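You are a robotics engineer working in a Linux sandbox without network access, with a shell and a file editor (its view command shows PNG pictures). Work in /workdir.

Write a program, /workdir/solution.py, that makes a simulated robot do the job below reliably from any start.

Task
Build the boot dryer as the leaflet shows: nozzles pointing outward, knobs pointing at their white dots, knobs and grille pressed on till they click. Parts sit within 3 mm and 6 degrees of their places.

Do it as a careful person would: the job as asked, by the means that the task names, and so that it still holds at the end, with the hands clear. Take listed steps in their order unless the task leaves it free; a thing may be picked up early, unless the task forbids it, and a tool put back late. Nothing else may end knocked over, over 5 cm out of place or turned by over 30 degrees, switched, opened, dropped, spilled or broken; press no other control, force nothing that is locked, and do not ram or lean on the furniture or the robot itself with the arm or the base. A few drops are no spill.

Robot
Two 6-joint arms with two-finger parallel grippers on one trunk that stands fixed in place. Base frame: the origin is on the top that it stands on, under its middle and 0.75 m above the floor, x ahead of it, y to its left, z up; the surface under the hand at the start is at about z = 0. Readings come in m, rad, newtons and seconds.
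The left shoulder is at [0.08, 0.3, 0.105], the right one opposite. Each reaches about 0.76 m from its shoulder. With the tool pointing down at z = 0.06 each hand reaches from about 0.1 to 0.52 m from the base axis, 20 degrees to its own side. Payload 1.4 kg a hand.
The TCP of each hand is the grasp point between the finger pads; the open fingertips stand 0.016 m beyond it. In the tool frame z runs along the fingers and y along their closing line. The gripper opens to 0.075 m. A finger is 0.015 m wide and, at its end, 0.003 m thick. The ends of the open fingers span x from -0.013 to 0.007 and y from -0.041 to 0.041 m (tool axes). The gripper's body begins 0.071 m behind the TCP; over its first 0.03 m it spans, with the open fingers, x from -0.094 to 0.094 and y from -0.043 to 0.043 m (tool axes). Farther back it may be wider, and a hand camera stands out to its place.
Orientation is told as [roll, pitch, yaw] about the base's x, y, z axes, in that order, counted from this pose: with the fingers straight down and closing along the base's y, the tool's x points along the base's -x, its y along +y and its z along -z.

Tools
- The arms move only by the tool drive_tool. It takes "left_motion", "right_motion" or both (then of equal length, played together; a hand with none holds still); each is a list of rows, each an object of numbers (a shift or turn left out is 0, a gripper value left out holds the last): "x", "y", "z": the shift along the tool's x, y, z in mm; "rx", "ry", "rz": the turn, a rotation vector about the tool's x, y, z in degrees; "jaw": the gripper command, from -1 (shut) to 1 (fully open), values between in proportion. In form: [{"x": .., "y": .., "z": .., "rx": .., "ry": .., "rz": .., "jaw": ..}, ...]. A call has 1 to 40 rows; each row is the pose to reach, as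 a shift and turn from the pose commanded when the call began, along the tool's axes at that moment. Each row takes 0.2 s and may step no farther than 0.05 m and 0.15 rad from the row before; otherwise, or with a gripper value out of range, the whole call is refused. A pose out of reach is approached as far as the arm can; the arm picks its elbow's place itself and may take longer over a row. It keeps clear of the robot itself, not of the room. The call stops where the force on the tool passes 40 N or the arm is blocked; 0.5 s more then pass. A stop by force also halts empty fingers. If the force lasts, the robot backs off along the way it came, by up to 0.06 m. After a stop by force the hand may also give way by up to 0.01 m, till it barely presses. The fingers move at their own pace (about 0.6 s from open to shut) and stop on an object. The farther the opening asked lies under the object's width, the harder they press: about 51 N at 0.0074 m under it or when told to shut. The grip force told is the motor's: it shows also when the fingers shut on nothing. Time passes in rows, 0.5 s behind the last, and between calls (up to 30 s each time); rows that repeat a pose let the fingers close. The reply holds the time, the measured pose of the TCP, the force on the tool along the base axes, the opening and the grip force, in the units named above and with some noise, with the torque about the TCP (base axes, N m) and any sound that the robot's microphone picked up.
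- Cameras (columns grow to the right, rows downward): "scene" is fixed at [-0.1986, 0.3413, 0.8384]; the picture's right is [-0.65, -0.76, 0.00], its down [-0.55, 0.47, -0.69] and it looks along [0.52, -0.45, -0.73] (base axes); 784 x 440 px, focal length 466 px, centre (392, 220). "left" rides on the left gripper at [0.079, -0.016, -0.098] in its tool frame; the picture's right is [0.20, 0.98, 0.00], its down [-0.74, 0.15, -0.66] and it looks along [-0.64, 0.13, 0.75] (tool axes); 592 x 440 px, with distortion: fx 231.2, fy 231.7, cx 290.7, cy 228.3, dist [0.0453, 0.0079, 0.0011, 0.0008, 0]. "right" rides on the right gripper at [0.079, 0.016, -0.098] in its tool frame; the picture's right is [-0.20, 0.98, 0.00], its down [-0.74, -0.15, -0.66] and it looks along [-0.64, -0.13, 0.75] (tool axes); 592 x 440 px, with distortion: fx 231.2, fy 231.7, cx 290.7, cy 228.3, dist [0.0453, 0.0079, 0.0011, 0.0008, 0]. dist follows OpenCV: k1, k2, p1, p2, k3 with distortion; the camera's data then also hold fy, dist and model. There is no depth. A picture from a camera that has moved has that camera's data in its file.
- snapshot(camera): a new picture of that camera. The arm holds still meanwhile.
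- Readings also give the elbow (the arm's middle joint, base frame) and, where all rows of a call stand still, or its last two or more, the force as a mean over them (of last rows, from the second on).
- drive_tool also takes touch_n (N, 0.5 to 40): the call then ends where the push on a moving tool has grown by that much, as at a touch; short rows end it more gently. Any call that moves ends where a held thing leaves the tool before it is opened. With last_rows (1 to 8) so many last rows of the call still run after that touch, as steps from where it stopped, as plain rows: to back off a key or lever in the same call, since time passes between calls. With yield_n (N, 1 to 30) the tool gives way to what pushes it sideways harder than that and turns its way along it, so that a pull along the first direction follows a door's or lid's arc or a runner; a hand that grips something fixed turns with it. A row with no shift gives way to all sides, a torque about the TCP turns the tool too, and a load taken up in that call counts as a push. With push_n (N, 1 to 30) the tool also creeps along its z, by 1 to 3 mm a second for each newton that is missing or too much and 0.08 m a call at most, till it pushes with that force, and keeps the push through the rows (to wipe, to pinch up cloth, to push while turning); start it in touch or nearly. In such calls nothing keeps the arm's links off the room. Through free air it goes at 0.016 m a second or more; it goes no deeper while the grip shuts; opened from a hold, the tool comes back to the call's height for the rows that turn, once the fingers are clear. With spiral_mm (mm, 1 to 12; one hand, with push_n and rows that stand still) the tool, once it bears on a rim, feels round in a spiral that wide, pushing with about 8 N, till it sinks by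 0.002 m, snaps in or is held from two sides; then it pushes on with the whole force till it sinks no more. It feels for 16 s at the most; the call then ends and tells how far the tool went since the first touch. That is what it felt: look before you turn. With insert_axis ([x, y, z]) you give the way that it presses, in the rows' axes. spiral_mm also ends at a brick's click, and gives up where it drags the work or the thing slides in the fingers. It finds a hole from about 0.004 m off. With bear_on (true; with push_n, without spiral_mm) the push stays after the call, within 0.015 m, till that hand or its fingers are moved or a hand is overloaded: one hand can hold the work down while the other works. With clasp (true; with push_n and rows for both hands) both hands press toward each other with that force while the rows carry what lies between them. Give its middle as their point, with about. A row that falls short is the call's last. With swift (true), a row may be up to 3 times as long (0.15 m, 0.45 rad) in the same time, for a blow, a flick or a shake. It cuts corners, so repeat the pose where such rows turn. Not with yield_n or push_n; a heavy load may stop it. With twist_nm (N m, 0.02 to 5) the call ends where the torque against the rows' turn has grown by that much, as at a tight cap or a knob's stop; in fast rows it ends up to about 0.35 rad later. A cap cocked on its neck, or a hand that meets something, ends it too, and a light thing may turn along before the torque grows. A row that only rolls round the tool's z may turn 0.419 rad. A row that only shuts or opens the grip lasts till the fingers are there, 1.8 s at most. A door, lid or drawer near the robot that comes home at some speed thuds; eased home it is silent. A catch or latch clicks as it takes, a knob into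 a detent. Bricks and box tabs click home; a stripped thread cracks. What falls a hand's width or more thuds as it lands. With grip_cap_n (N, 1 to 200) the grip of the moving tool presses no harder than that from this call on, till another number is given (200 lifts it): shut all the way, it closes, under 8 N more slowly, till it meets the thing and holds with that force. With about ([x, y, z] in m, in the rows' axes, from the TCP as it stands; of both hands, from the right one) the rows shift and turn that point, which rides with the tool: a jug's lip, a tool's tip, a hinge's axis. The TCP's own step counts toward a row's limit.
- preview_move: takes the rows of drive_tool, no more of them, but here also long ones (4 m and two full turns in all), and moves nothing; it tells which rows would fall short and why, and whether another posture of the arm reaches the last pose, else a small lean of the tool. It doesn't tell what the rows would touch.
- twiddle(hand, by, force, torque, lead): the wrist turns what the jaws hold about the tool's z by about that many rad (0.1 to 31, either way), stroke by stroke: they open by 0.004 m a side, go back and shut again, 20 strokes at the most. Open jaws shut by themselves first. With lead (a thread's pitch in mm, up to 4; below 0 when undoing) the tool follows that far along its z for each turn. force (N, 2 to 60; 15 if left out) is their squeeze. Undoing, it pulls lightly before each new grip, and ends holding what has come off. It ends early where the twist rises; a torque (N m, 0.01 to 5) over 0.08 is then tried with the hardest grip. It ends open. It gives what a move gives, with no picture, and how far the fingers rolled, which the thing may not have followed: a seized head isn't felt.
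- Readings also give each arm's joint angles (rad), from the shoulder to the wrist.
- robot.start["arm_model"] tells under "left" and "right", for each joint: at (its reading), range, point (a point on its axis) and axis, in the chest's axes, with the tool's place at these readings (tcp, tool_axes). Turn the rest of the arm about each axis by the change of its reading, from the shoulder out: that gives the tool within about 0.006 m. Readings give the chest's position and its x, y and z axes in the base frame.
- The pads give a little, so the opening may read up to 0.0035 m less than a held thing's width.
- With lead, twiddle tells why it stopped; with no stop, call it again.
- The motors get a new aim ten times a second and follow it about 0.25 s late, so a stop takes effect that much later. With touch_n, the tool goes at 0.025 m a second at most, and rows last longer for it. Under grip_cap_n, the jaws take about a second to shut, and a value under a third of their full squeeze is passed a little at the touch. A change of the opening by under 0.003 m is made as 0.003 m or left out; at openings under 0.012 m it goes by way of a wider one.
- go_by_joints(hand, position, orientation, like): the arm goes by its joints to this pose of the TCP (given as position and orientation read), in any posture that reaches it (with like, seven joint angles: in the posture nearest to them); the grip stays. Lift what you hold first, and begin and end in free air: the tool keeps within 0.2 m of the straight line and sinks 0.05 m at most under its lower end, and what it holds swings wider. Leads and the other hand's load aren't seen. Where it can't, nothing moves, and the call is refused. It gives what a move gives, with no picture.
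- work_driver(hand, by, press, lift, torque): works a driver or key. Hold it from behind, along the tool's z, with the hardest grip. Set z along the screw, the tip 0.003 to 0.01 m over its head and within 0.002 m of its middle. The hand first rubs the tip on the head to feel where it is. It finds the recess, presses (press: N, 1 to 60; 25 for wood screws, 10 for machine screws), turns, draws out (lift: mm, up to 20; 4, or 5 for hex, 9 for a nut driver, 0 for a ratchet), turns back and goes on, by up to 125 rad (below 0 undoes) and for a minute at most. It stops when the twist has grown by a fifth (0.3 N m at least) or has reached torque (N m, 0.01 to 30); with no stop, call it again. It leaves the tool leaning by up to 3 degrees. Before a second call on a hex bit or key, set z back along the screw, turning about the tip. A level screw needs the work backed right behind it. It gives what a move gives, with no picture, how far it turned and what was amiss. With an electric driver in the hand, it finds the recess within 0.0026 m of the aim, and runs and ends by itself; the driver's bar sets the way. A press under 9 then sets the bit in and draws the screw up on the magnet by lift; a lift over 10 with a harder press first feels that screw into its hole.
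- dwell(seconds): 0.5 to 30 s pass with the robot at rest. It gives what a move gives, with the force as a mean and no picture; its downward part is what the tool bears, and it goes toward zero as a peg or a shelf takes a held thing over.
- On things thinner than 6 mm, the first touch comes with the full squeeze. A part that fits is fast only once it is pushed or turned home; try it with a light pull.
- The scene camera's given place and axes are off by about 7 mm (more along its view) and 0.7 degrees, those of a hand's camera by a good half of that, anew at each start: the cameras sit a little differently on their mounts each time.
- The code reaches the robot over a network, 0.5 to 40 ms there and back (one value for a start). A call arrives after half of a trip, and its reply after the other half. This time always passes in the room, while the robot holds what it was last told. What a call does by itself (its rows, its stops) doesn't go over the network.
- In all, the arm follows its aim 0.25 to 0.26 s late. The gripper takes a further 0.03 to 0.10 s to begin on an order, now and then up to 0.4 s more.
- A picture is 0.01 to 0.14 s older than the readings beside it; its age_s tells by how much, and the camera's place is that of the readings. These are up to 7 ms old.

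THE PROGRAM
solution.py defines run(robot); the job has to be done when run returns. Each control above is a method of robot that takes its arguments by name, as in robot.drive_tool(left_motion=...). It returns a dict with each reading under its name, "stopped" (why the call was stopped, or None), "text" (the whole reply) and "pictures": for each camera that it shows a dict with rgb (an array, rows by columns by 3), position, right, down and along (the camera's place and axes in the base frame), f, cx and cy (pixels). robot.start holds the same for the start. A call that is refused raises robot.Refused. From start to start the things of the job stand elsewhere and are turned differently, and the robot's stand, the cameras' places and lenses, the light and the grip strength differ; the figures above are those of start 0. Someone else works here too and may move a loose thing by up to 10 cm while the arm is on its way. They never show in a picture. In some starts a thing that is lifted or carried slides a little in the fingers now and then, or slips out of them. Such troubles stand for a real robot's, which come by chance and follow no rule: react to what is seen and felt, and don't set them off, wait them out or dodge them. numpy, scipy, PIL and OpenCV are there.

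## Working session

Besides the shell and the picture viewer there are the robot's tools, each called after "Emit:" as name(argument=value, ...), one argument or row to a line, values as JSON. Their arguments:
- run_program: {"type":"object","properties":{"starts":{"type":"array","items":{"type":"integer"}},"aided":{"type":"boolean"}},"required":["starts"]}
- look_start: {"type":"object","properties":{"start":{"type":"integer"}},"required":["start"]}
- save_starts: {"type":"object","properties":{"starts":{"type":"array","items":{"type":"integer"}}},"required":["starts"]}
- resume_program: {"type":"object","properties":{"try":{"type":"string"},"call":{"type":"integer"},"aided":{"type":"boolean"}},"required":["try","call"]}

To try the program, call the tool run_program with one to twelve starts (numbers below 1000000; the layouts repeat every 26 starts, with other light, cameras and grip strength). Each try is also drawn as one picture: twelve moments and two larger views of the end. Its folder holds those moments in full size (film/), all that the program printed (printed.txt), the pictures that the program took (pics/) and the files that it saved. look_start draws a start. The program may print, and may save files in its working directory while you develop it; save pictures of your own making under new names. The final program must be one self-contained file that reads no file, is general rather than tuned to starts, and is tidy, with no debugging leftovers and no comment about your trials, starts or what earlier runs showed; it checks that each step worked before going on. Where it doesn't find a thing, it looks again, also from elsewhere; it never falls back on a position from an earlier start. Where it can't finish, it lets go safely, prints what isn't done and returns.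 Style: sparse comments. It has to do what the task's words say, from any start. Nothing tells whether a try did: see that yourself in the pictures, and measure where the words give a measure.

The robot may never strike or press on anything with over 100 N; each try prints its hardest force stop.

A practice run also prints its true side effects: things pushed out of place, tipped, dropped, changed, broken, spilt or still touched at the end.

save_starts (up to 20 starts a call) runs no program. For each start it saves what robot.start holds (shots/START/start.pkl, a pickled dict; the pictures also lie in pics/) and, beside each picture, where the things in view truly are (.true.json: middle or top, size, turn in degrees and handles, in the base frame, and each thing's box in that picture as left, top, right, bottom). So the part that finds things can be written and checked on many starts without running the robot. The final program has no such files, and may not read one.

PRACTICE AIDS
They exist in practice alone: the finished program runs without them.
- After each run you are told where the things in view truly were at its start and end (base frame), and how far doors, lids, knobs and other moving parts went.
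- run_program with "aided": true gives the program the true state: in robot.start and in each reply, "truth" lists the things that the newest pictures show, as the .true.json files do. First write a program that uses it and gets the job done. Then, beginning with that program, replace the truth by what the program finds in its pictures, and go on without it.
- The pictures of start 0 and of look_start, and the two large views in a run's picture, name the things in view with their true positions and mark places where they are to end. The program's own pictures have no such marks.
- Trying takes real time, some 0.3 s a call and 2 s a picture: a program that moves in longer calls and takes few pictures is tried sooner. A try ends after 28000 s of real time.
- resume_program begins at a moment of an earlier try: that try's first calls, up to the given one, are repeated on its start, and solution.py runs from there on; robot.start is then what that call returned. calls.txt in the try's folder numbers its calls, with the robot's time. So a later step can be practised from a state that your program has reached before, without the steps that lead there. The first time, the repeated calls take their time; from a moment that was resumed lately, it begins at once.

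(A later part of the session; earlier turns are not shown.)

View /workdir/v/all0.png

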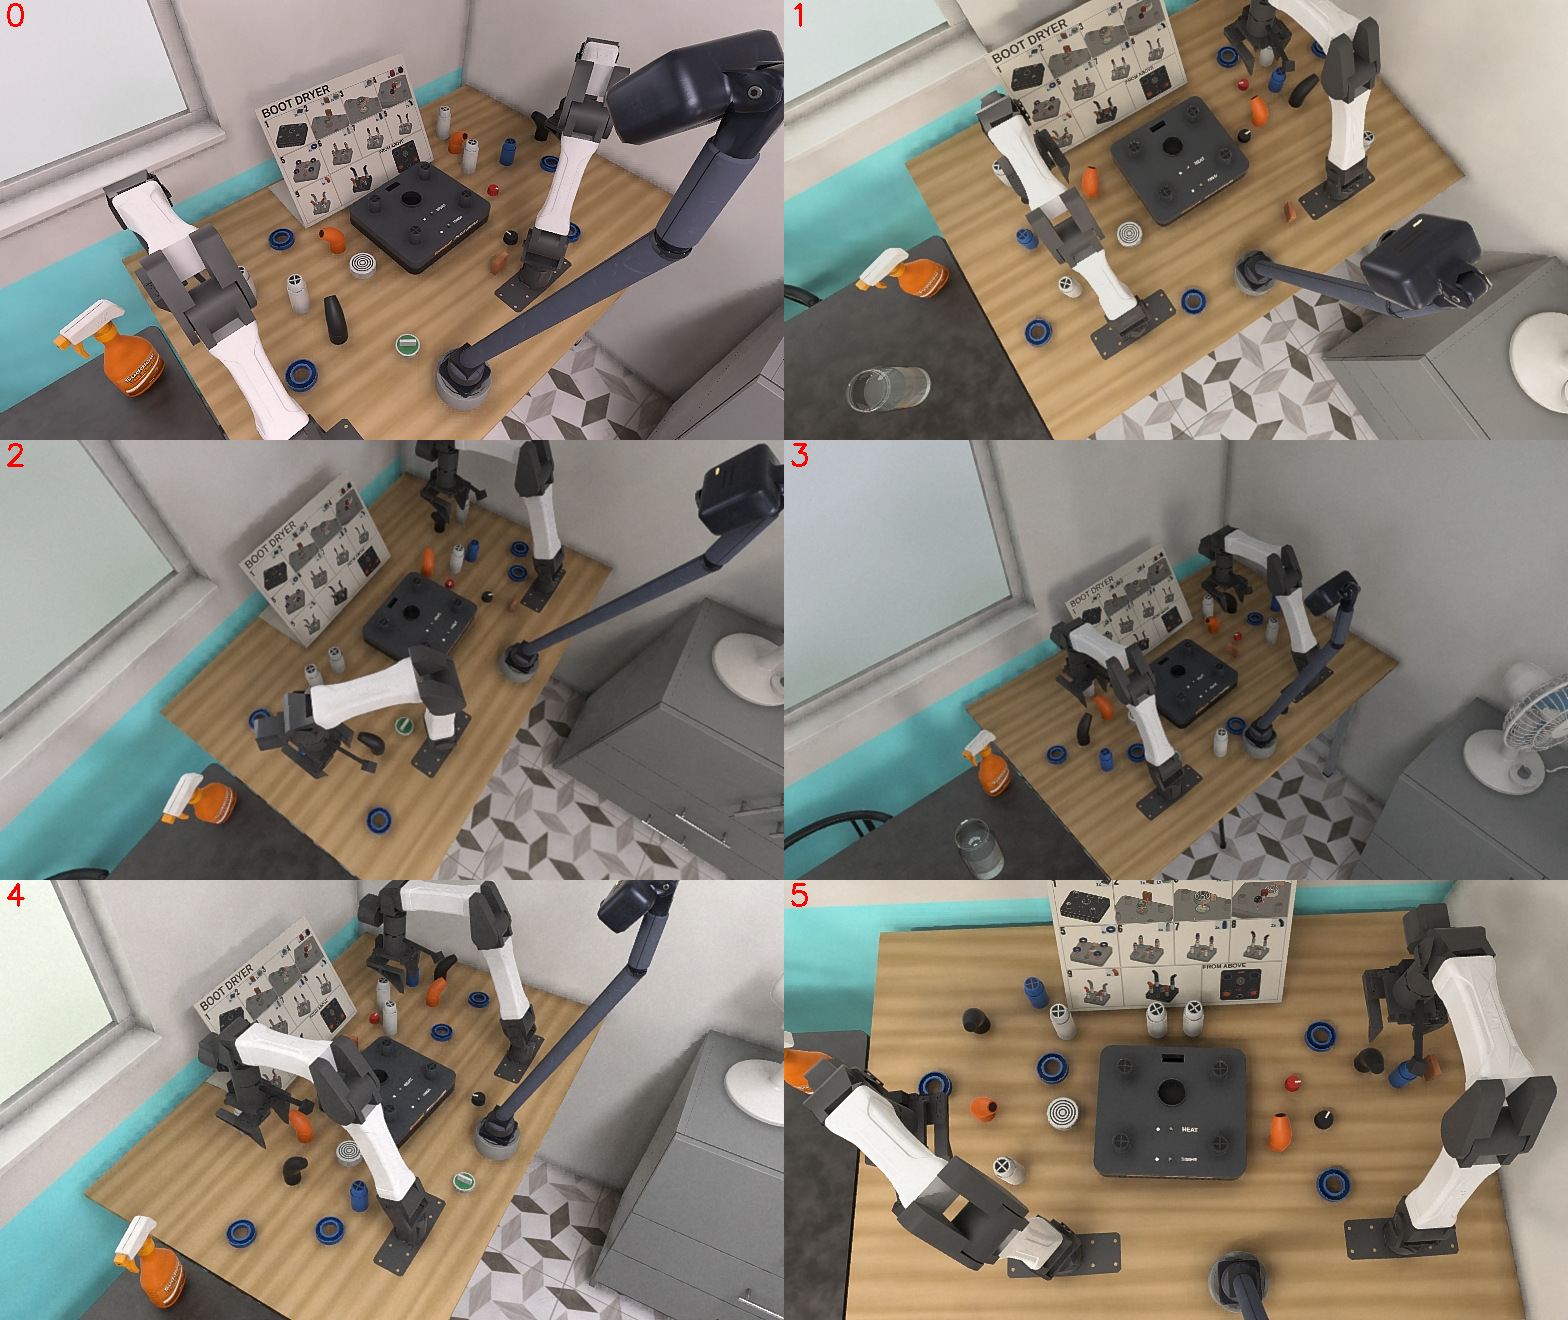

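View /workdir/v/all1.png

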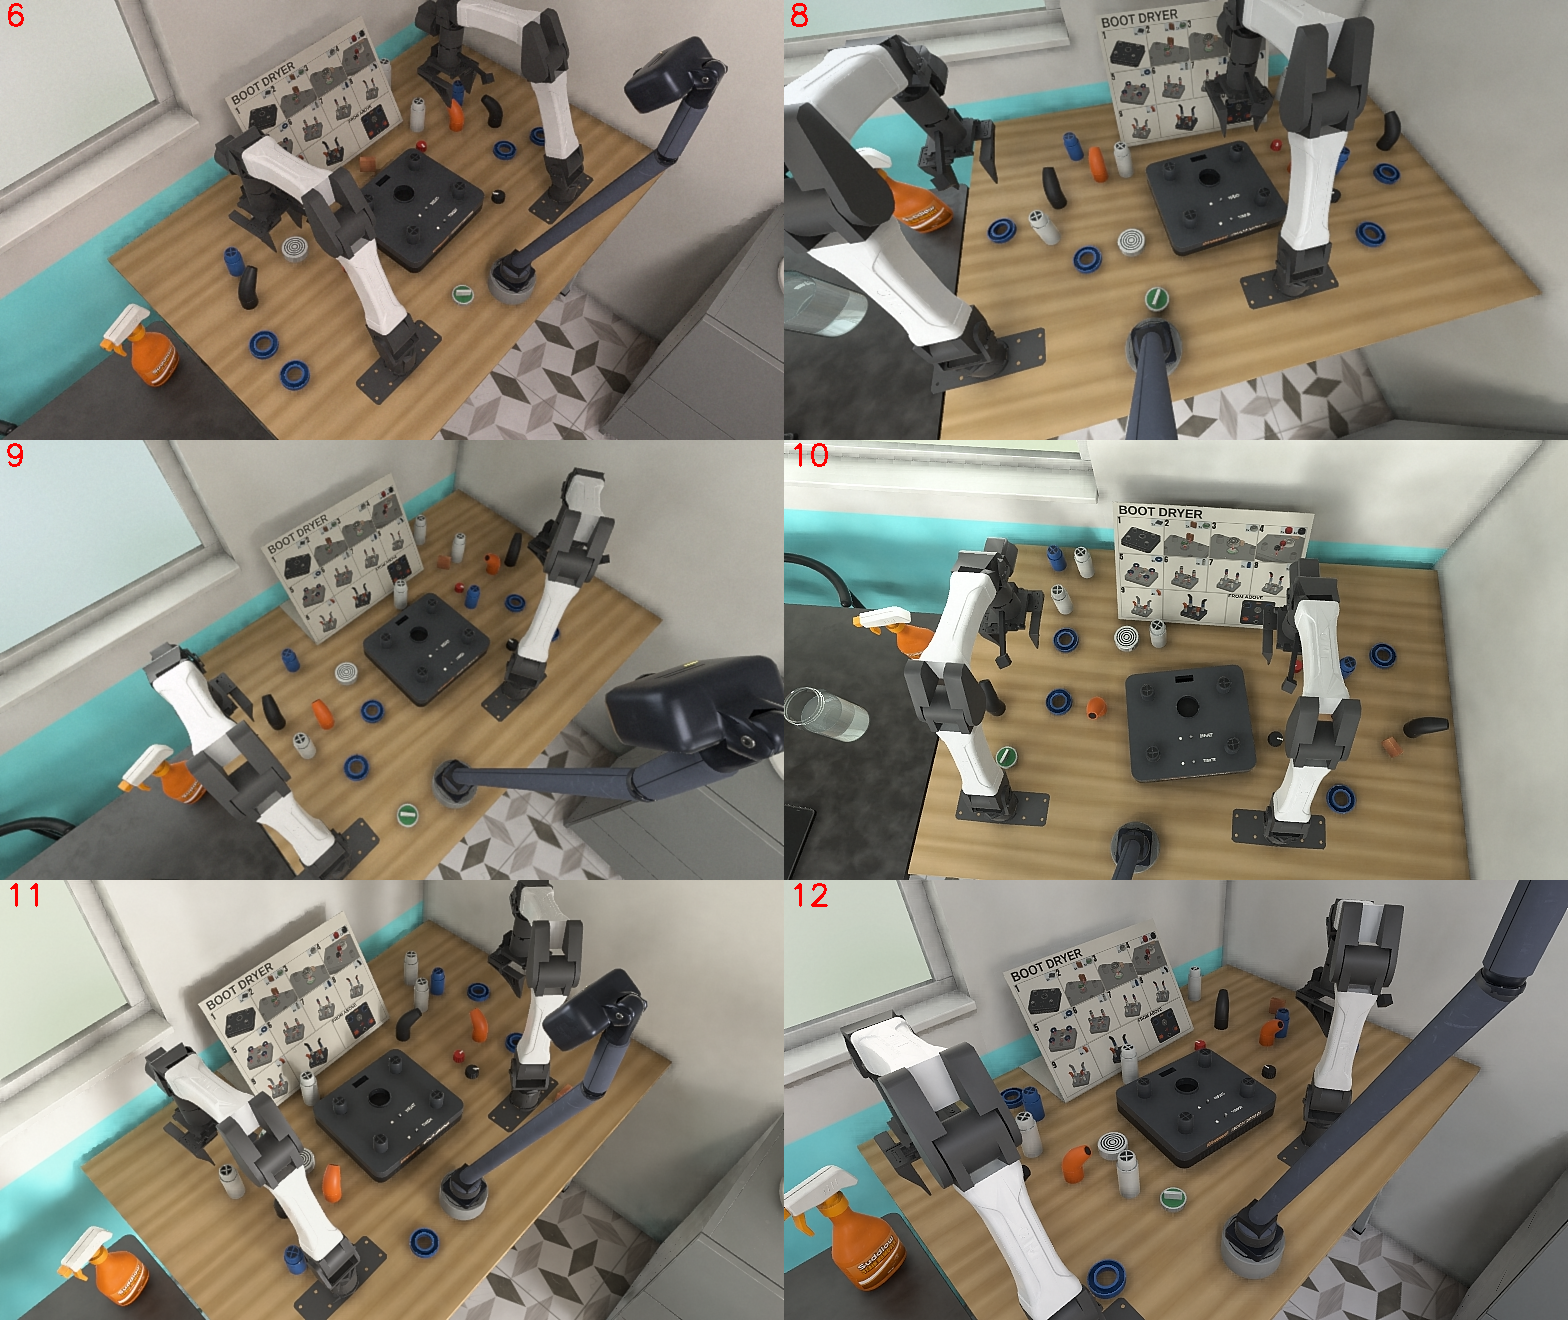

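View /workdir/v/all2.png

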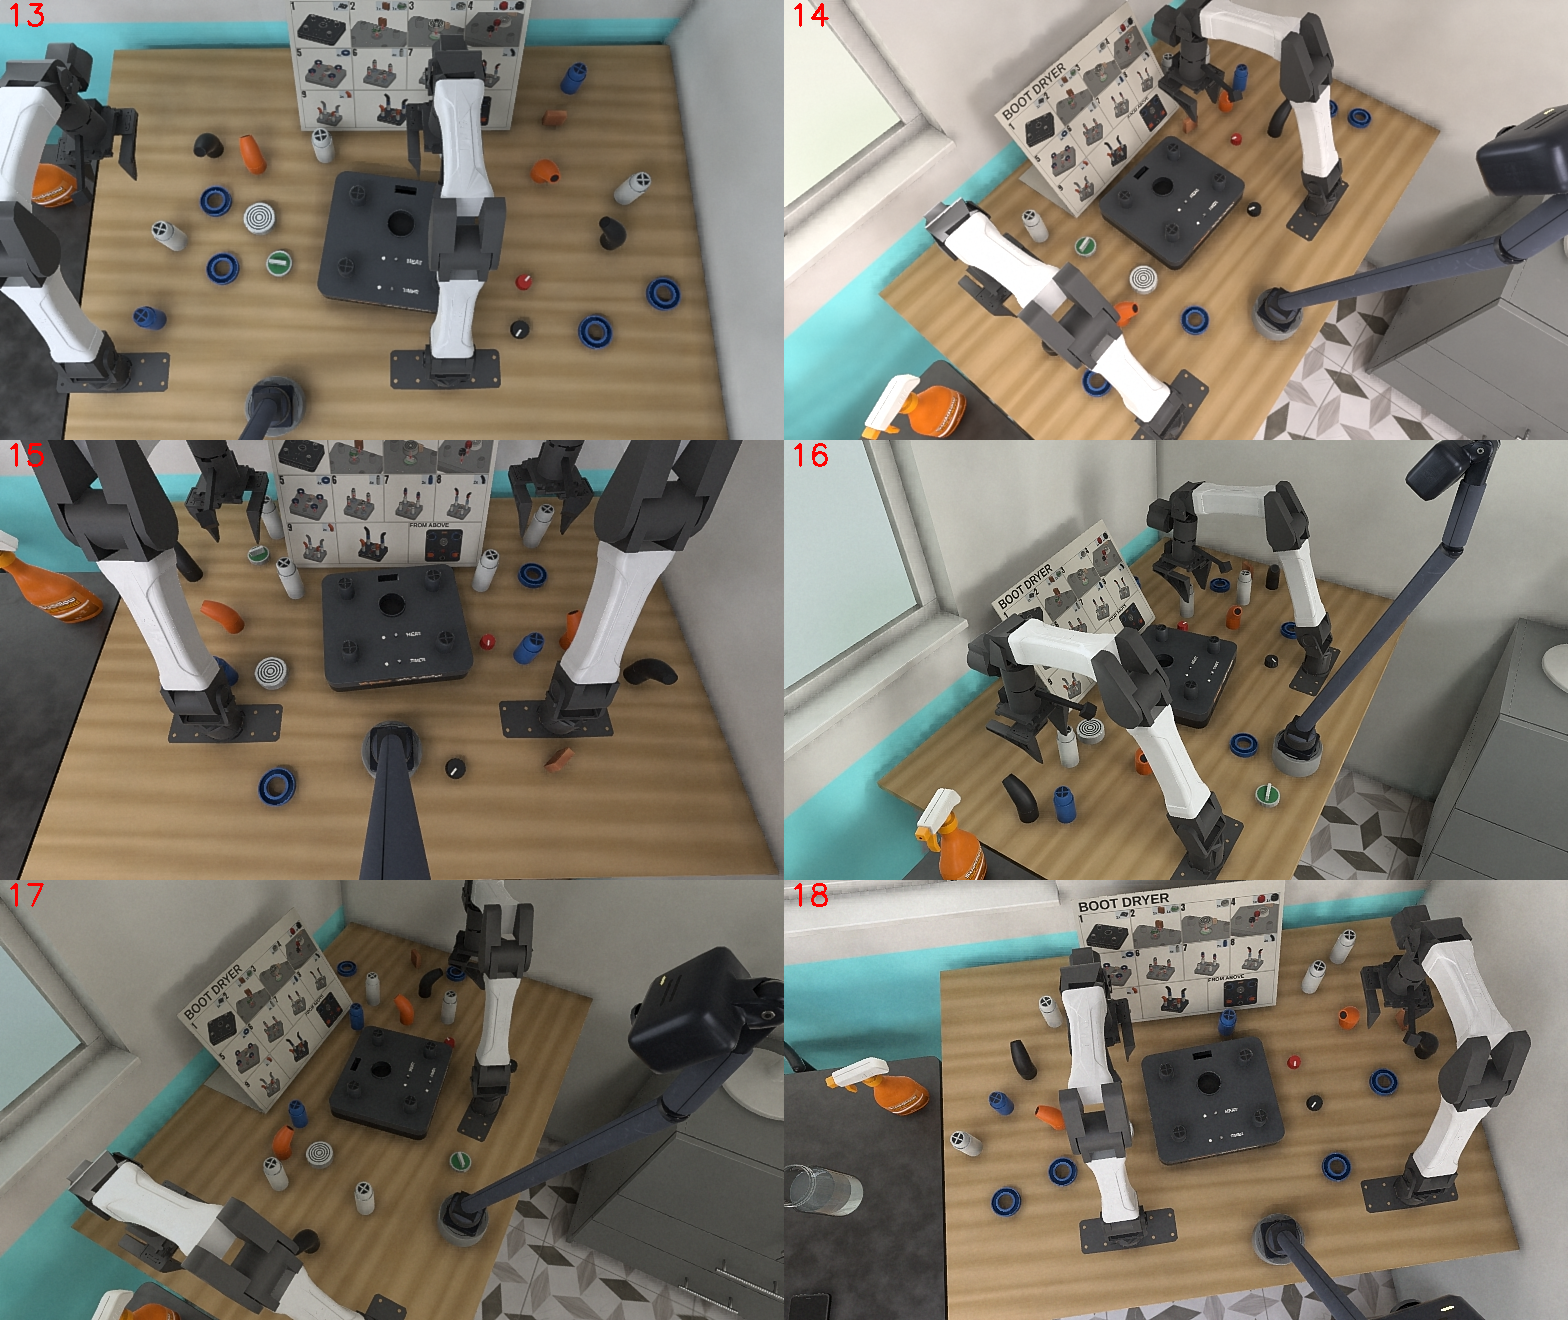

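View /workdir/v/all3.png

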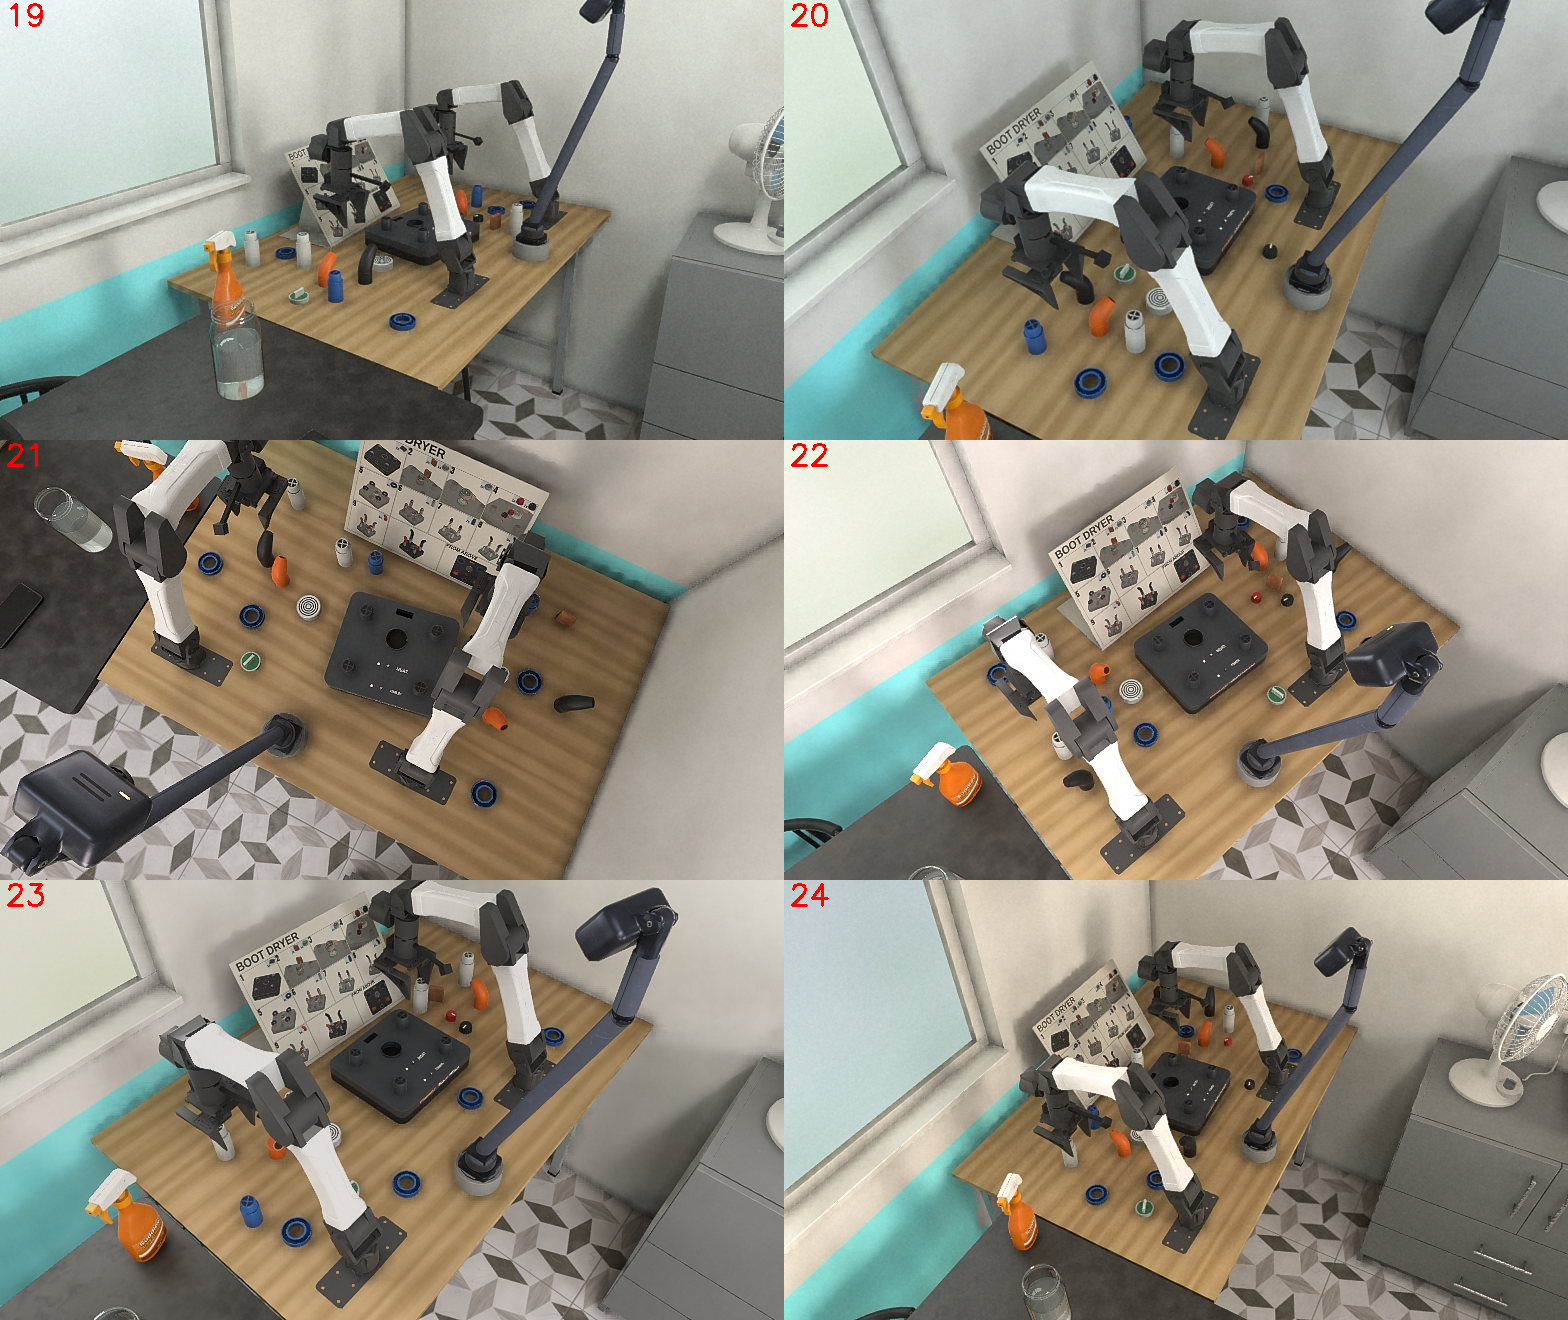

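```bash
cd /workdir; mkdir -p dev; cat > /tmp/k.py <<'E'
import numpy as np,pickle
from scipy.spatial.transform import Rotation as Rot
np.set_printoptions(precision=4,suppress=True,linewidth=160)
for s in (0,1,5):
  d=pickle.load(open(f'shots/{s}/start.pkl','rb'))
  for h in ('left','right'):
    m=d['arm_model'][h]
    at=np.array(m['at']);P=np.array(m['point']);A=np.array(m['axis']);tcp=np.array(m['tcp']);R=np.array(m['tool_axes']).T
    # bring to zero config
    q=np.zeros(7); q[5]=np.pi/2
    for i in range(7):
        if i==2: continue
        r=Rot.from_rotvec(A[i]/np.linalg.norm(A[i])*(q[i]-at[i])).as_matrix()
        p=P[i].copy()
        P[i+1:]=(P[i+1:]-p)@r.T+p; A[i+1:]=A[i+1:]@r.T; tcp=r@(tcp-p)+p; R=r@R
    print(s,h);print(np.c_[P,A]);print(tcp);print(R)
E
python3 /tmp/k.py
```

```text
0 left
[[ 0.06    0.3    -0.0409  0.      0.     -1.    ]
 [ 0.08    0.2999  0.     -0.      1.      0.    ]
 [ 0.08    0.2999  0.      0.      0.      0.    ]
 [ 0.0799  0.3     0.264  -0.      1.      0.    ]
 [ 0.0199  0.3     0.5091 -0.      1.      0.    ]
 [-0.0196  0.3     0.583  -1.     -0.     -0.0001]
 [ 0.0199  0.3     0.6184  0.0001  0.     -1.    ]]
[0.0639 0.3    0.7494]
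[[ 1.      0.     -0.0001]
 [-0.      1.     -0.    ]
 [ 0.0001 -0.      1.    ]]
0 right
[[ 0.06   -0.3    -0.0409  0.      0.      1.    ]
 [ 0.08   -0.3     0.     -0.0001  1.      0.    ]
 [ 0.08   -0.3     0.      0.      0.      0.    ]
 [ 0.08   -0.3     0.2641 -0.0001  1.      0.    ]
 [ 0.02   -0.3     0.5091 -0.0001  1.     -0.    ]
 [-0.0196 -0.3001  0.5831  1.      0.0001 -0.    ]
 [ 0.02   -0.3     0.6184  0.      0.      1.    ]]
[ 0.064  -0.3     0.7494]
[[ 1. -0.  0.]
 [-0.  1.  0.]
 [ 0.  0.  1.]]
1 left
[[ 0.06    0.3    -0.0409  0.      0.     -1.    ]
 [ 0.08    0.3    -0.      0.      1.      0.    ]
 [ 0.08    0.3    -0.      0.      0.      0.    ]
 [ 0.08    0.2999  0.264   0.      1.     -0.    ]
 [ 0.0199  0.3     0.509   0.      1.     -0.    ]
 [-0.0196  0.3     0.5831 -1.      0.     -0.0002]
 [ 0.0199  0.3001  0.6183  0.0001 -0.0001 -1.    ]]
[0.0639 0.3    0.7493]
[[ 1.      0.0002 -0.0001]
 [-0.0001  1.      0.0001]
 [ 0.0002 -0.      1.    ]]
1 right
[[ 0.06   -0.3    -0.0409  0.      0.      1.    ]
 [ 0.08   -0.3     0.      0.      1.      0.    ]
 [ 0.08   -0.3     0.      0.      0.      0.    ]
 [ 0.08   -0.3     0.264   0.      1.     -0.    ]
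 [ 0.02   -0.2999  0.509   0.      1.     -0.    ]
 [-0.0196 -0.3     0.583   1.     -0.      0.0001]
 [ 0.0199 -0.3     0.6183 -0.0001 -0.      1.    ]]
[ 0.064  -0.3     0.7493]
[[ 1.      0.     -0.0001]
 [-0.      1.     -0.    ]
 [ 0.0001  0.0001  1.    ]]
5 left
[[ 0.06    0.3    -0.0409  0.      0.     -1.    ]
 [ 0.08    0.2999 -0.      0.      1.      0.    ]
 [ 0.08    0.2999 -0.      0.      0.      0.    ]
 [ 0.08    0.3     0.264   0.      1.      0.    ]
 [ 0.02    0.3     0.509   0.      1.     -0.    ]
 [-0.0196  0.3001  0.583  -1.      0.     -0.0001]
 [ 0.0199  0.3     0.6183  0.0001  0.     -1.    ]]
[0.0639 0.3    0.7493]
[[ 1.     -0.     -0.0001]
 [-0.      1.     -0.    ]
 [ 0.0001  0.      1.    ]]
5 right
[[ 0.06   -0.3    -0.0409  0.      0.      1.    ]
 [ 0.08   -0.3     0.     -0.      1.      0.    ]
 [ 0.08   -0.3     0.      0.      0.      0.    ]
 [ 0.08   -0.2999  0.2641 -0.      1.      0.    ]
 [ 0.02   -0.2999  0.509  -0.      1.     -0.    ]
 [-0.0195 -0.3     0.583   1.      0.     -0.    ]
 [ 0.02   -0.3     0.6183  0.      0.0001  1.    ]]
[ 0.064  -0.3     0.7493]
[[ 1.     -0.      0.    ]
 [-0.0001  1.      0.0001]
 [ 0.     -0.0001  1.    ]]
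```

```bash
cd /workdir; cat > dev/kin.py <<'E'
import numpy as np
from scipy.spatial.transform import Rotation as Rot
def rv(v): return Rot.from_rotvec(v).as_matrix()
def Rz(a): c,s=np.cos(a),np.sin(a); return np.array([[c,-s,0],[s,c,0],[0,0,1.]])
def Ry(a): c,s=np.cos(a),np.sin(a); return np.array([[c,0,s],[0,1.,0],[-s,0,c]])
def Rx(a): c,s=np.cos(a),np.sin(a); return np.array([[1.,0,0],[0,c,-s],[0,s,c]])
DOWN=np.diag([-1.,1,-1])
LO=np.array([-2.583,-1.536,0.035,-1.536,-1.536,-2.059]);HI=np.array([3.019,2.059,3.054,1.536,1.536,2.059])
def ik(side,p,R):
    # side=+1 left, -1 right; returns unmirrored joints
    w=p-R@np.array([0.044,0,0.1663])-np.array([0.06,0.3*side,0.105])
    q0=np.arctan2(w[1],w[0])
    M=Rz(-q0)@R
    z=M[:,2]
    q4=np.arcsin(np.clip(-z[1],-1,1)); pit=np.arctan2(z[0],z[2])
    if pit<-0.5: pit+=2*np.pi
    N=(Ry(pit)@Rx(q4)).T@M
    q5=np.arctan2(N[1,0],N[0,0])
    r=np.hypot(w[0],w[1])-0.02-0.074*np.sin(pit); h=w[2]-0.074*np.cos(pit)
    a,b=0.264,np.hypot(0.06,0.245); d2=r*r+h*h
    c=(d2-a*a-b*b)/(2*a*b)
    if abs(c)>1: return None
    e=np.arccos(c)
    q1=np.arctan2(r,h)-np.arctan2(b*np.sin(e),a+b*np.cos(e))
    q2=e+np.arctan2(0.06,0.245)
    return np.array([q0,q1,q2,pit-q1-q2,q4,q5])
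E
cat > /tmp/k2.py <<'E'
import sys; sys.path.insert(0,'dev')
from kin import *
np.set_printoptions(precision=3,suppress=True,linewidth=160)
print(ik(-1,np.array([0.1869,-0.6293,0.1174]),Rz(-0.017)@Ry(0.008)@Rx(-0.003)@DOWN))
print(ik(1,np.array([0.3978, 0.2953, 0.1142]),Rz(0.008)@Ry(0.009)@Rx(-0.01)@DOWN))
for tilt in (-15,0,15,30,45,60,90):
    print('tilt',tilt)
    for z in (0.01,0.06,0.1,0.14,0.18,0.22,0.26,0.3,0.34,0.4):
        ok=[]
        for r in np.arange(0.0,0.8,0.01):
            q=ik(-1,np.array([0.06+r,-0.3,z]),Ry(-np.radians(tilt))@DOWN)
            if q is not None and np.all(q>LO) and np.all(q<HI): ok.append(r)
        print('  z',z,(round(min(ok),2),round(max(ok),2)) if ok else None)
E
python3 /tmp/k2.py | sed 's/np.float64//g'
```

```text
[-1.089  0.388  1.392  1.363  0.008 -1.072]
[-0.007  0.438  1.334  1.379  0.01  -0.015]
tilt -15
  z 0.01 ((0.0), (0.39))
  z 0.06 ((0.0), (0.35))
  z 0.1 ((0.04), (0.29))
  z 0.14 None
  z 0.18 None
  z 0.22 None
  z 0.26 None
  z 0.3 None
  z 0.34 None
  z 0.4 None
tilt 0
  z 0.01 ((0.0), (0.46))
  z 0.06 ((0.01), (0.44))
  z 0.1 ((0.04), (0.41))
  z 0.14 ((0.09), (0.36))
  z 0.18 ((0.22), (0.23))
  z 0.22 None
  z 0.26 None
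  z 0.3 None
  z 0.34 None
  z 0.4 None
tilt 15
  z 0.01 ((0.01), (0.53))
  z 0.06 ((0.02), (0.51))
  z 0.1 ((0.04), (0.49))
  z 0.14 ((0.06), (0.47))
  z 0.18 ((0.1), (0.43))
  z 0.22 ((0.17), (0.36))
  z 0.26 None
  z 0.3 None
  z 0.34 None
  z 0.4 None
tilt 30
  z 0.01 ((0.06), (0.6))
  z 0.06 ((0.05), (0.58))
  z 0.1 ((0.05), (0.56))
  z 0.14 ((0.05), (0.54))
  z 0.18 ((0.07), (0.51))
  z 0.22 ((0.1), (0.48))
  z 0.26 ((0.14), (0.44))
  z 0.3 ((0.24), (0.35))
  z 0.34 None
  z 0.4 None
tilt 45
  z 0.01 ((0.13), (0.66))
  z 0.06 ((0.11), (0.65))
  z 0.1 ((0.09), (0.63))
  z 0.14 ((0.09), (0.61))
  z 0.18 ((0.09), (0.59))
  z 0.22 ((0.09), (0.56))
  z 0.26 ((0.09), (0.53))
  z 0.3 ((0.11), (0.48))
  z 0.34 ((0.16), (0.43))
  z 0.4 None
tilt 60
  z 0.01 ((0.27), (0.71))
  z 0.06 ((0.18), (0.7))
  z 0.1 ((0.15), (0.69))
  z 0.14 ((0.13), (0.68))
  z 0.18 ((0.13), (0.66))
  z 0.22 ((0.13), (0.64))
  z 0.26 ((0.13), (0.61))
  z 0.3 ((0.13), (0.58))
  z 0.34 ((0.13), (0.54))
  z 0.4 ((0.13), (0.45))
tilt 90
  z 0.01 ((0.52), (0.77))
  z 0.06 ((0.44), (0.77))
  z 0.1 ((0.34), (0.77))
  z 0.14 ((0.3), (0.77))
  z 0.18 ((0.23), (0.76))
  z 0.22 ((0.2), (0.75))
  z 0.26 ((0.17), (0.73))
  z 0.3 ((0.17), (0.71))
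  z 0.34 ((0.17), (0.69))
  z 0.4 ((0.17), (0.64))
```

```bash
cd /workdir; cat > solution.py <<'E'
import numpy as np, os, sys, pickle, time
from scipy.spatial.transform import Rotation as Rot
def Rz(a): c,s=np.cos(a),np.sin(a); return np.array([[c,-s,0],[s,c,0],[0,0,1.]])
def Ry(a): c,s=np.cos(a),np.sin(a); return np.array([[c,0,s],[0,1.,0],[-s,0,c]])
DOWN=np.diag([-1.,1,-1])
def pose(r,h): return np.array(r[h+'_position']), Rot.from_euler('xyz',r[h+'_orientation']).as_matrix()@DOWN
def ori(yaw,tilt): return Rz(np.radians(yaw))@Ry(-np.radians(tilt))@DOWN
def run(robot):
    print(os.getcwd(), os.listdir('.'), os.path.exists('/workdir/dev/kin.py'), sys.version, os.cpu_count())
    print([a for a in dir(robot) if not a.startswith('_')])
    print(robot.start.keys())
    print(robot.start.get('truth'))
    cmd={h:pose(robot.start,h) for h in ('left','right')}
    def move(h,p,R,**k):
        p0,R0=cmd[h]; d=R0.T@(np.array(p)-p0); w=Rot.from_matrix(R0.T@R).as_rotvec()
        n=int(max(np.linalg.norm(d)/0.035,np.linalg.norm(w)/0.12))+1
        rows=[dict(zip(('x','y','z','rx','ry','rz'),map(float,np.r_[d*1000*i/n,np.degrees(w)*i/n]))) for i in range(1,n+1)]
        r=robot.drive_tool(**{h+'_motion':rows},**k); cmd[h]=(np.array(p),R)
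        pm,Rm=pose(r,h)
        print('moved',h,p,'err',np.round((pm-p)*1000,1),np.round(np.degrees(Rot.from_matrix(Rm@R.T).as_rotvec()),2),r['stopped'],r['t'],list(r.get('pictures',{})))
        return r
    print(robot.preview_move(right_motion=[{'x':0,'z':-200}])['text'])
    r=move('right',[0.38,-0.29,0.22],ori(0,30)); print(r['text']); print(r.keys())
    for p,y,t in [([0.36,-0.12,0.22],10,30),([0.42,-0.1,0.2],5,30),([0.42,0.0,0.2],15,30),([0.40,0.08,0.2],20,35),([0.38,0.0,0.14],20,20),([0.3,-0.02,0.15],40,0),([0.33,-0.1,0.15],40,0)]:
        r=move('right',p,ori(y,t)); s=robot.snapshot(camera='right')
    print(s['text'])
    r=robot.go_by_joints(hand='right',position=[0.3,-0.2,0.2],orientation=[0,-0.5,0]); print(r['text'])
E
```

```text
(no output)
```

Emit:
run_program(
  starts=[1],
  aided=true,
)

```text
start 1: the program ran to its end; ended at 12 s after 17 calls; force stops 0; side effects: none; picture: runs/004_start1/film.png
truly, at the start (base frame, m): boot dryer base middle [0.334, -0.008, 0.042], turned -90.0 degrees; cedar scent block middle [0.075, -0.157, 0.023], turned -24.0 degrees; drip cup middle [0.163, 0.492, 0.007], turned -160.0 degrees; long air tube middle [0.205, 0.376, 0.048], turned 133.0 degrees; shoe nozzle middle [0.401, 0.206, 0.04], turned -50.0 degrees; drip cup middle [0.52, -0.288, 0.007], turned 162.0 degrees; long air tube middle [0.115, -0.4, 0.048], turned 87.0 degrees; shoe nozzle middle [0.333, -0.247, 0.04], turned 6.0 degrees; drip cup middle [0.026, 0.157, 0.007], turned 143.0 degrees; long air tube middle [0.53, 0.368, 0.048], turned -32.0 degrees; short extension tube middle [0.362, 0.404, 0.036], turned -73.0 degrees; boot nozzle middle [0.444, 0.342, 0.048], turned 144.0 degrees; drip cup middle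 [0.404, -0.522, 0.007], turned -23.0 degrees; long air tube middle [0.458, -0.37, 0.048], turned -91.0 degrees; short extension tube middle [0.38, -0.344, 0.036], turned 168.0 degrees; boot nozzle middle [0.314, -0.377, 0.048], turned -93.0 degrees
truly, at the end (base frame, m): boot dryer base middle [0.334, -0.008, 0.042], turned -90.0 degrees; cedar scent block middle [0.075, -0.157, 0.023], turned -24.0 degrees; drip cup middle [0.163, 0.492, 0.007], turned -160.0 degrees; long air tube middle [0.205, 0.376, 0.048], turned 133.0 degrees; shoe nozzle middle [0.401, 0.206, 0.04], turned -50.0 degrees; drip cup middle [0.52, -0.288, 0.007], turned 162.0 degrees; long air tube middle [0.115, -0.4, 0.048], turned 87.0 degrees; shoe nozzle middle [0.333, -0.247, 0.04], turned 6.0 degrees; drip cup middle [0.026, 0.157, 0.007], turned 143.0 degrees; long air tube middle [0.53, 0.368, 0.048], turned -32.0 degrees; short extension tube middle [0.362, 0.404, 0.036], turned -73.0 degrees; boot nozzle middle [0.444, 0.342, 0.048], turned 144.0 degrees; drip cup middle [0.404, -0.522, 0.007], turned -23.0 degrees; long air tube middle [0.458, -0.37, 0.048], turned -91.0 degrees; short extension tube middle [0.38, -0.344, 0.036], turned 168.0 degrees; boot nozzle middle [0.314, -0.377, 0.048], turned -93.0 degrees
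943, 0.1259]
left_orientation: [-0.01, 0.01, 0.002]
left_wrist_force: [0.6, 0.4, 0.4]
left_ft_torque: [0.04, 0.04, -0.01]
left_finger_gap: 0.075
left_finger_force: 0.1
left_joint angles: [0.01, 0.447, 0.0, 1.274, 1.431, 1.559, 0.012]
left_elbow: [0.1942, 0.2988, 0.343]
right_position: [0.3749, -0.291, 0.2214]
right_orientation: [0.003, -0.508, 0.009]
right_wrist_force: [1.1, -1.2, 1.7]
right_ft_torque: [0.03, 0.04, 0.04]
right_finger_gap: 0.075
right_finger_force: 0.0
right_joint angles: [0.03, -0.08, 0.0, 1.548, 1.164, 1.578, 0.019]
right_elbow: [0.059, -0.3, 0.3681]
right joints allow a turn about the tool's z of: [2.094, -2.094]
chest position: [0.0001, 0.0, 0.105]
chest axes: [[1.0, 0.0, 0.0], [0.0, 1.0, 0.0], [0.0, 0.0, 1.0]]
dict_keys(['stopped', 'text', 't', 'left_position', 'left_orientation', 'left_wrist_force', 'left_ft_torque', 'left_finger_gap', 'left_finger_force', 'left_joint angles', 'left_elbow', 'right_position', 'right_orientation', 'right_wrist_force', 'right_ft_torque', 'right_finger_gap', 'right_finger_force', 'right_joint angles', 'right_elbow', "right joints allow a turn about the tool's z of", 'chest position', 'chest axes', 'truth', 'pictures'])
moved right [0.36, -0.12, 0.22] err [-2.   1.7 -0.4] [ 0.65 -0.25  1.46] None 3.1 []
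moved right [0.42, -0.1, 0.2] err [-6.  -0.6 -5.2] [-0.39  1.38  1.28] None 4.0 []
moved right [0.42, 0.0, 0.2] err [-0.7 -0.5  3.1] [ 0.87 -0.56  0.59] None 5.3 []
moved right [0.4, 0.08, 0.2] err [-2.9  0.8  5. ] [ 1.11 -0.46  0.74] None 6.7 []
moved right [0.38, 0.0, 0.14] err [-1.3 -2.6 -9.8] [-1.99  0.75 -1.37] None 7.8 []
moved right [0.3, -0.02, 0.15] err [9.1 1.8 1. ] [ 2.13 -3.79 -3.13] None 9.3 []
moved right [0.33, -0.1, 0.15] err [ 2.2  0.9 -5.3] [ 0.15 -1.49 -3.4 ] None 10.5 []
taken
t: 11.6
left_position: [0.3988, 0.2942, 0.1259]
left_orientation: [-0.01, 0.01, 0.002]
left_wrist_force: [0.0, 0.4, 0.6]
left_ft_torque: [0.02, -0.01, 0.05]
left_finger_gap: 0.075
left_finger_force: 0.1
left_joint angles: [0.01, 0.447, 0.0, 1.274, 1.431, 1.559, 0.012]
left_elbow: [0.1942, 0.2988, 0.343]
right_position: [0.2924, -0.2008, 0.2032]
right_orientation: [-0.007, -0.475, 0.049]
right_wrist_force: [0.1, -0.2, 0.7]
right_ft_torque: [-0.02, 0.04, 0.0]
right_finger_gap: 0.075
right_finger_force: 0.0
right_joint angles: [0.468, -0.276, 0.0, 1.766, 1.215, 1.765, 0.379]
right_elbow: [0.014, -0.323, 0.3591]
chest position: [0.0001, 0.0, 0.105]
chest axes: [[1.0, -0.0001, 0.0], [0.0001, 1.0, 0.0], [0.0, 0.0, 1.0]]
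```

```bash
cd /workdir; ls -R runs/004_start1 | head -80; head -c 6000 runs/004_start1/printed.txt; cat runs/004_start1/calls.txt
```

```text
runs/004_start1:
calls.txt
film
film.png
pics
printed.txt
solution.py

runs/004_start1/film:
00_0s.png
01_0s.png
02_5s.png
03_5s.png
04_5s.png
05_5s.png
06_10s.png
07_10s.png
08_10s.png
09_10s.png
10_12s.png
11_12s.png

runs/004_start1/pics:
000_left.json
000_left.png
000_right.json
000_right.png
000_scene.json
000_scene.png
004_right.json
004_right.png
006_right.json
006_right.png
009_right.json
009_right.png
011_right.json
011_right.png
013_right.json
013_right.png
015_right.json
015_right.png
018_right.json
018_right.png
/workdir/runs/004_start1 ['.link', 'solution.py', 'printed.txt', 'pics'] True 3.13.15 (main, Aug  5 2026, 12:25:43) [GCC 15.3.0] 2
['Refused', 'start']
dict_keys(['stopped', 'text', 't', 'left_position', 'left_orientation', 'left_wrist_force', 'left_ft_torque', 'left_finger_gap', 'left_finger_force', 'left_joint angles', 'left_elbow', 'right_position', 'right_orientation', 'right_wrist_force', 'right_ft_torque', 'right_finger_gap', 'right_finger_force', 'right_joint angles', 'right_elbow', 'chest position', 'chest axes', 'truth', 'pictures', 'arm_model'])
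[{'name': 'boot dryer base', 'centre': [0.334, -0.008, 0.042], 'size': [0.27, 0.24, 0.084], 'yaw': -90.0, 'tilt': 0, 'foot_top_z': [0.0, 0.084]}, {'name': 'cedar scent block', 'centre': [0.075, -0.157, 0.023], 'size': [0.04, 0.014, 0.045], 'yaw': -24.0, 'tilt': 0, 'foot_top_z': [0.0, 0.045]}, {'name': 'drip cup', 'centre': [0.163, 0.492, 0.007], 'size': [0.06, 0.06, 0.014], 'yaw': -160.0, 'tilt': 0, 'foot_top_z': [0.0, 0.014]}, {'name': 'long air tube', 'centre': [0.205, 0.376, 0.048], 'size': [0.038, 0.038, 0.095], 'yaw': 133.0, 'tilt': 0, 'foot_top_z': [0.0, 0.095]}, {'name': 'shoe nozzle', 'centre': [0.401, 0.206, 0.04], 'size': [0.059, 0.038, 0.08], 'yaw': -50.0, 'tilt': 0, 'foot_top_z': [0.0, 0.08]}, {'name': 'drip cup', 'centre': [0.52, -0.288, 0.007], 'size': [0.06, 0.06, 0.014], 'yaw': 162.0, 'tilt': 0, 'foot_top_z': [0.0, 0.014]}, {'name': 'long air tube', 'centre': [0.115, -0.4, 0.048], 'size': [0.038, 0.038, 0.095], 'yaw': 87.0, 'tilt': 0, 'foot_top_z': [0.0, 0.095]}, {'name': 'shoe nozzle', 'centre': [0.333, -0.247, 0.04], 'size': [0.059, 0.038, 0.08], 'yaw': 6.0, 'tilt': 0, 'foot_top_z': [0.0, 0.08]}, {'name': 'drip cup', 'centre': [0.026, 0.157, 0.007], 'size': [0.06, 0.06, 0.014], 'yaw': 143.0, 'tilt': 0, 'foot_top_z': [0.0, 0.014]}, {'name': 'long air tube', 'centre': [0.53, 0.368, 0.048], 'size': [0.038, 0.038, 0.095], 'yaw': -32.0, 'tilt': 0, 'foot_top_z': [0.0, 0.095]}, {'name': 'short extension tube', 'centre': [0.362, 0.404, 0.036], 'size': [0.038, 0.038, 0.072], 'yaw': -73.0, 'tilt': 0, 'foot_top_z': [0.0, 0.072]}, {'name': 'boot nozzle', 'centre': [0.444, 0.342, 0.048], 'size': [0.066, 0.038, 0.095], 'yaw': 144.0, 'tilt': 0, 'foot_top_z': [0.0, 0.095]}, {'name': 'drip cup', 'centre': [0.404, -0.522, 0.007], 'size': [0.06, 0.06, 0.014], 'yaw': -23.0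, 'tilt': 0, 'foot_top_z': [0.0, 0.014]}, {'name': 'long air tube', 'centre': [0.458, -0.37, 0.048], 'size': [0.038, 0.038, 0.095], 'yaw': -91.0, 'tilt': 0, 'foot_top_z': [0.0, 0.095]}, {'name': 'short extension tube', 'centre': [0.38, -0.344, 0.036], 'size': [0.038, 0.038, 0.072], 'yaw': 168.0, 'tilt': 0, 'foot_top_z': [0.0, 0.072]}, {'name': 'boot nozzle', 'centre': [0.314, -0.377, 0.048], 'size': [0.066, 0.038, 0.095], 'yaw': -93.0, 'tilt': 0, 'foot_top_z': [0.0, 0.095]}]
right hand would fall short: row 1 (row 1: joint 4 at its end (1 is at the shoulder); short by 0.176 m and 0.0 rad; no clear posture reaches the last pose from here)
moved right [0.38, -0.29, 0.22] err [-5.1 -1.   1.4] [0.15 0.89 0.6 ] None 1.5 []
t: 1.5
left_position: [0.3988, 0.2943, 0.1259]
left_orientation: [-0.01, 0.01, 0.002]
left_wrist_force: [0.6, 0.4, 0.4]
left_ft_torque: [0.04, 0.04, -0.01]
left_finger_gap: 0.075
left_finger_force: 0.1
left_joint angles: [0.01, 0.447, 0.0, 1.274, 1.431, 1.559, 0.012]
left_elbow: [0.1942, 0.2988, 0.343]
right_position: [0.3749, -0.291, 0.2214]
right_orientation: [0.003, -0.508, 0.009]
right_wrist_force: [1.1, -1.2, 1.7]
right_ft_torque: [0.03, 0.04, 0.04]
right_finger_gap: 0.075
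right_finger_force: 0.0
right_joint angles: [0.03, -0.08, 0.0, 1.548, 1.164, 1.578, 0.019]
right_elbow: [0.059, -0.3, 0.3681]
right joints allow a turn about the tool's z of: [2.094, -2.094]
chest position: [0.0001, 0.0, 0.105]
chest axes: [[1.0, 0.0, 0.0], [0.0, 1.0, 0.0], [0.0, 0.0, 1.0]]
dict_keys(['stopped', 'text', 't', 'left_position', 'left_orientation', 'left_wrist_force', 'left_ft_torque', 'left_finger_gap', 'left_finger_force', 'left_joint angles', 'left_elbow', 'right_position', 'right_orientation', 'right_wrist_force', 'right_ft_torque', 'right_finger_gap', 'right_finger_force', 'right_joint angles', 'right_elbow', "right joints allow a turn about the tool's z of", 'chest position', 'chest axes', 'truth', 'pictures'])
moved right [0.36, -0.12, 0.22] err [-2.   1.7 -0.4] [ 0.65 -0.25  1.46] None 3.1 []
moved right [0.42, -0.1, 0.2] err [-6.  -0.6 -5.2] [-0.39  1.38  1.28] None 4.0 []
moved right [0.42, 0.0, 0.2] err [-0.7 -0.5  3.1] [ 0.87 -0.56  0.59] None 5.3 []
moved right [0.4, 0.08, 0.2] err [-2.9  0.8  5. ] [ 1.11 -0.46  0.74] None 6.7 []
moved right [0.38, 0.0, 0.14] err [-1.3 -2.6 -9.8] [-1.99  0.75 -1.37] None 7.8 []
moved right [0.3, -0.02, 0.15] err [9.1 1.8 1. ] [ 2.13 -3.79 -3.13] None 9.3 []
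moved right [0.33, -0.1, 0.15] err [ 2.2  0.9 -5.3] [ 0.15 -1.49 -3.4 ] None 10.5 []
taken
t: 11.6
left_position: [0.3988, 0.2942, 0.1259]
left_orientation: [-0.01, 0.01, 0.002]
left_wrist_force: [0.0, 0.4, 0.6]
left_ft_torque: [0.02, -0.01, 0.05]
left_finger_gap: 0.075
left_finger_force: 0.1
left_joint angles: [0.01, 0.447, 0.0, 1.274, 1.431, 1.559, 0.012]
left_elbow: [0.1942, 0.2988, 0.343]
right_position: [0.2924, -0.2008, 0.2032]
right_orientation: [-0.007, -0.475, 0.049]
right_wrist_force: [0.1, -0.2, 0.7]
right_ft_torque: [-0.02, 0.04, 0.0]
right_finger_gap: 0.075
right_finger_force: 0.0
right_joint angles: [0.468, -0.276, 0.0, 1.766, 1.215, 1.765, 0.379]
right_elbow: [0.014, -0.323, 0.3591]
chest position: [0.0001, 0.0, 0.105]
chest axes: [[1.0, -0.0001, 0.0], [0.0001, 1.0, 0.0], [0.0, 0.0, 1.0]]
1 0.0 s preview_move
2 1.5 s drive_tool
3 3.1 s drive_tool
4 3.1 s snapshot
5 4.0 s drive_tool
6 4.0 s snapshot
7 5.3 s drive_tool
8 5.3 s snapshot
9 6.7 s drive_tool
10 6.7 s snapshot
11 7.8 s drive_tool
12 7.8 s snapshot
13 9.3 s drive_tool
14 9.3 s snapshot
15 10.5 s drive_tool
16 10.5 s snapshot
17 11.6 s go_by_joints
```

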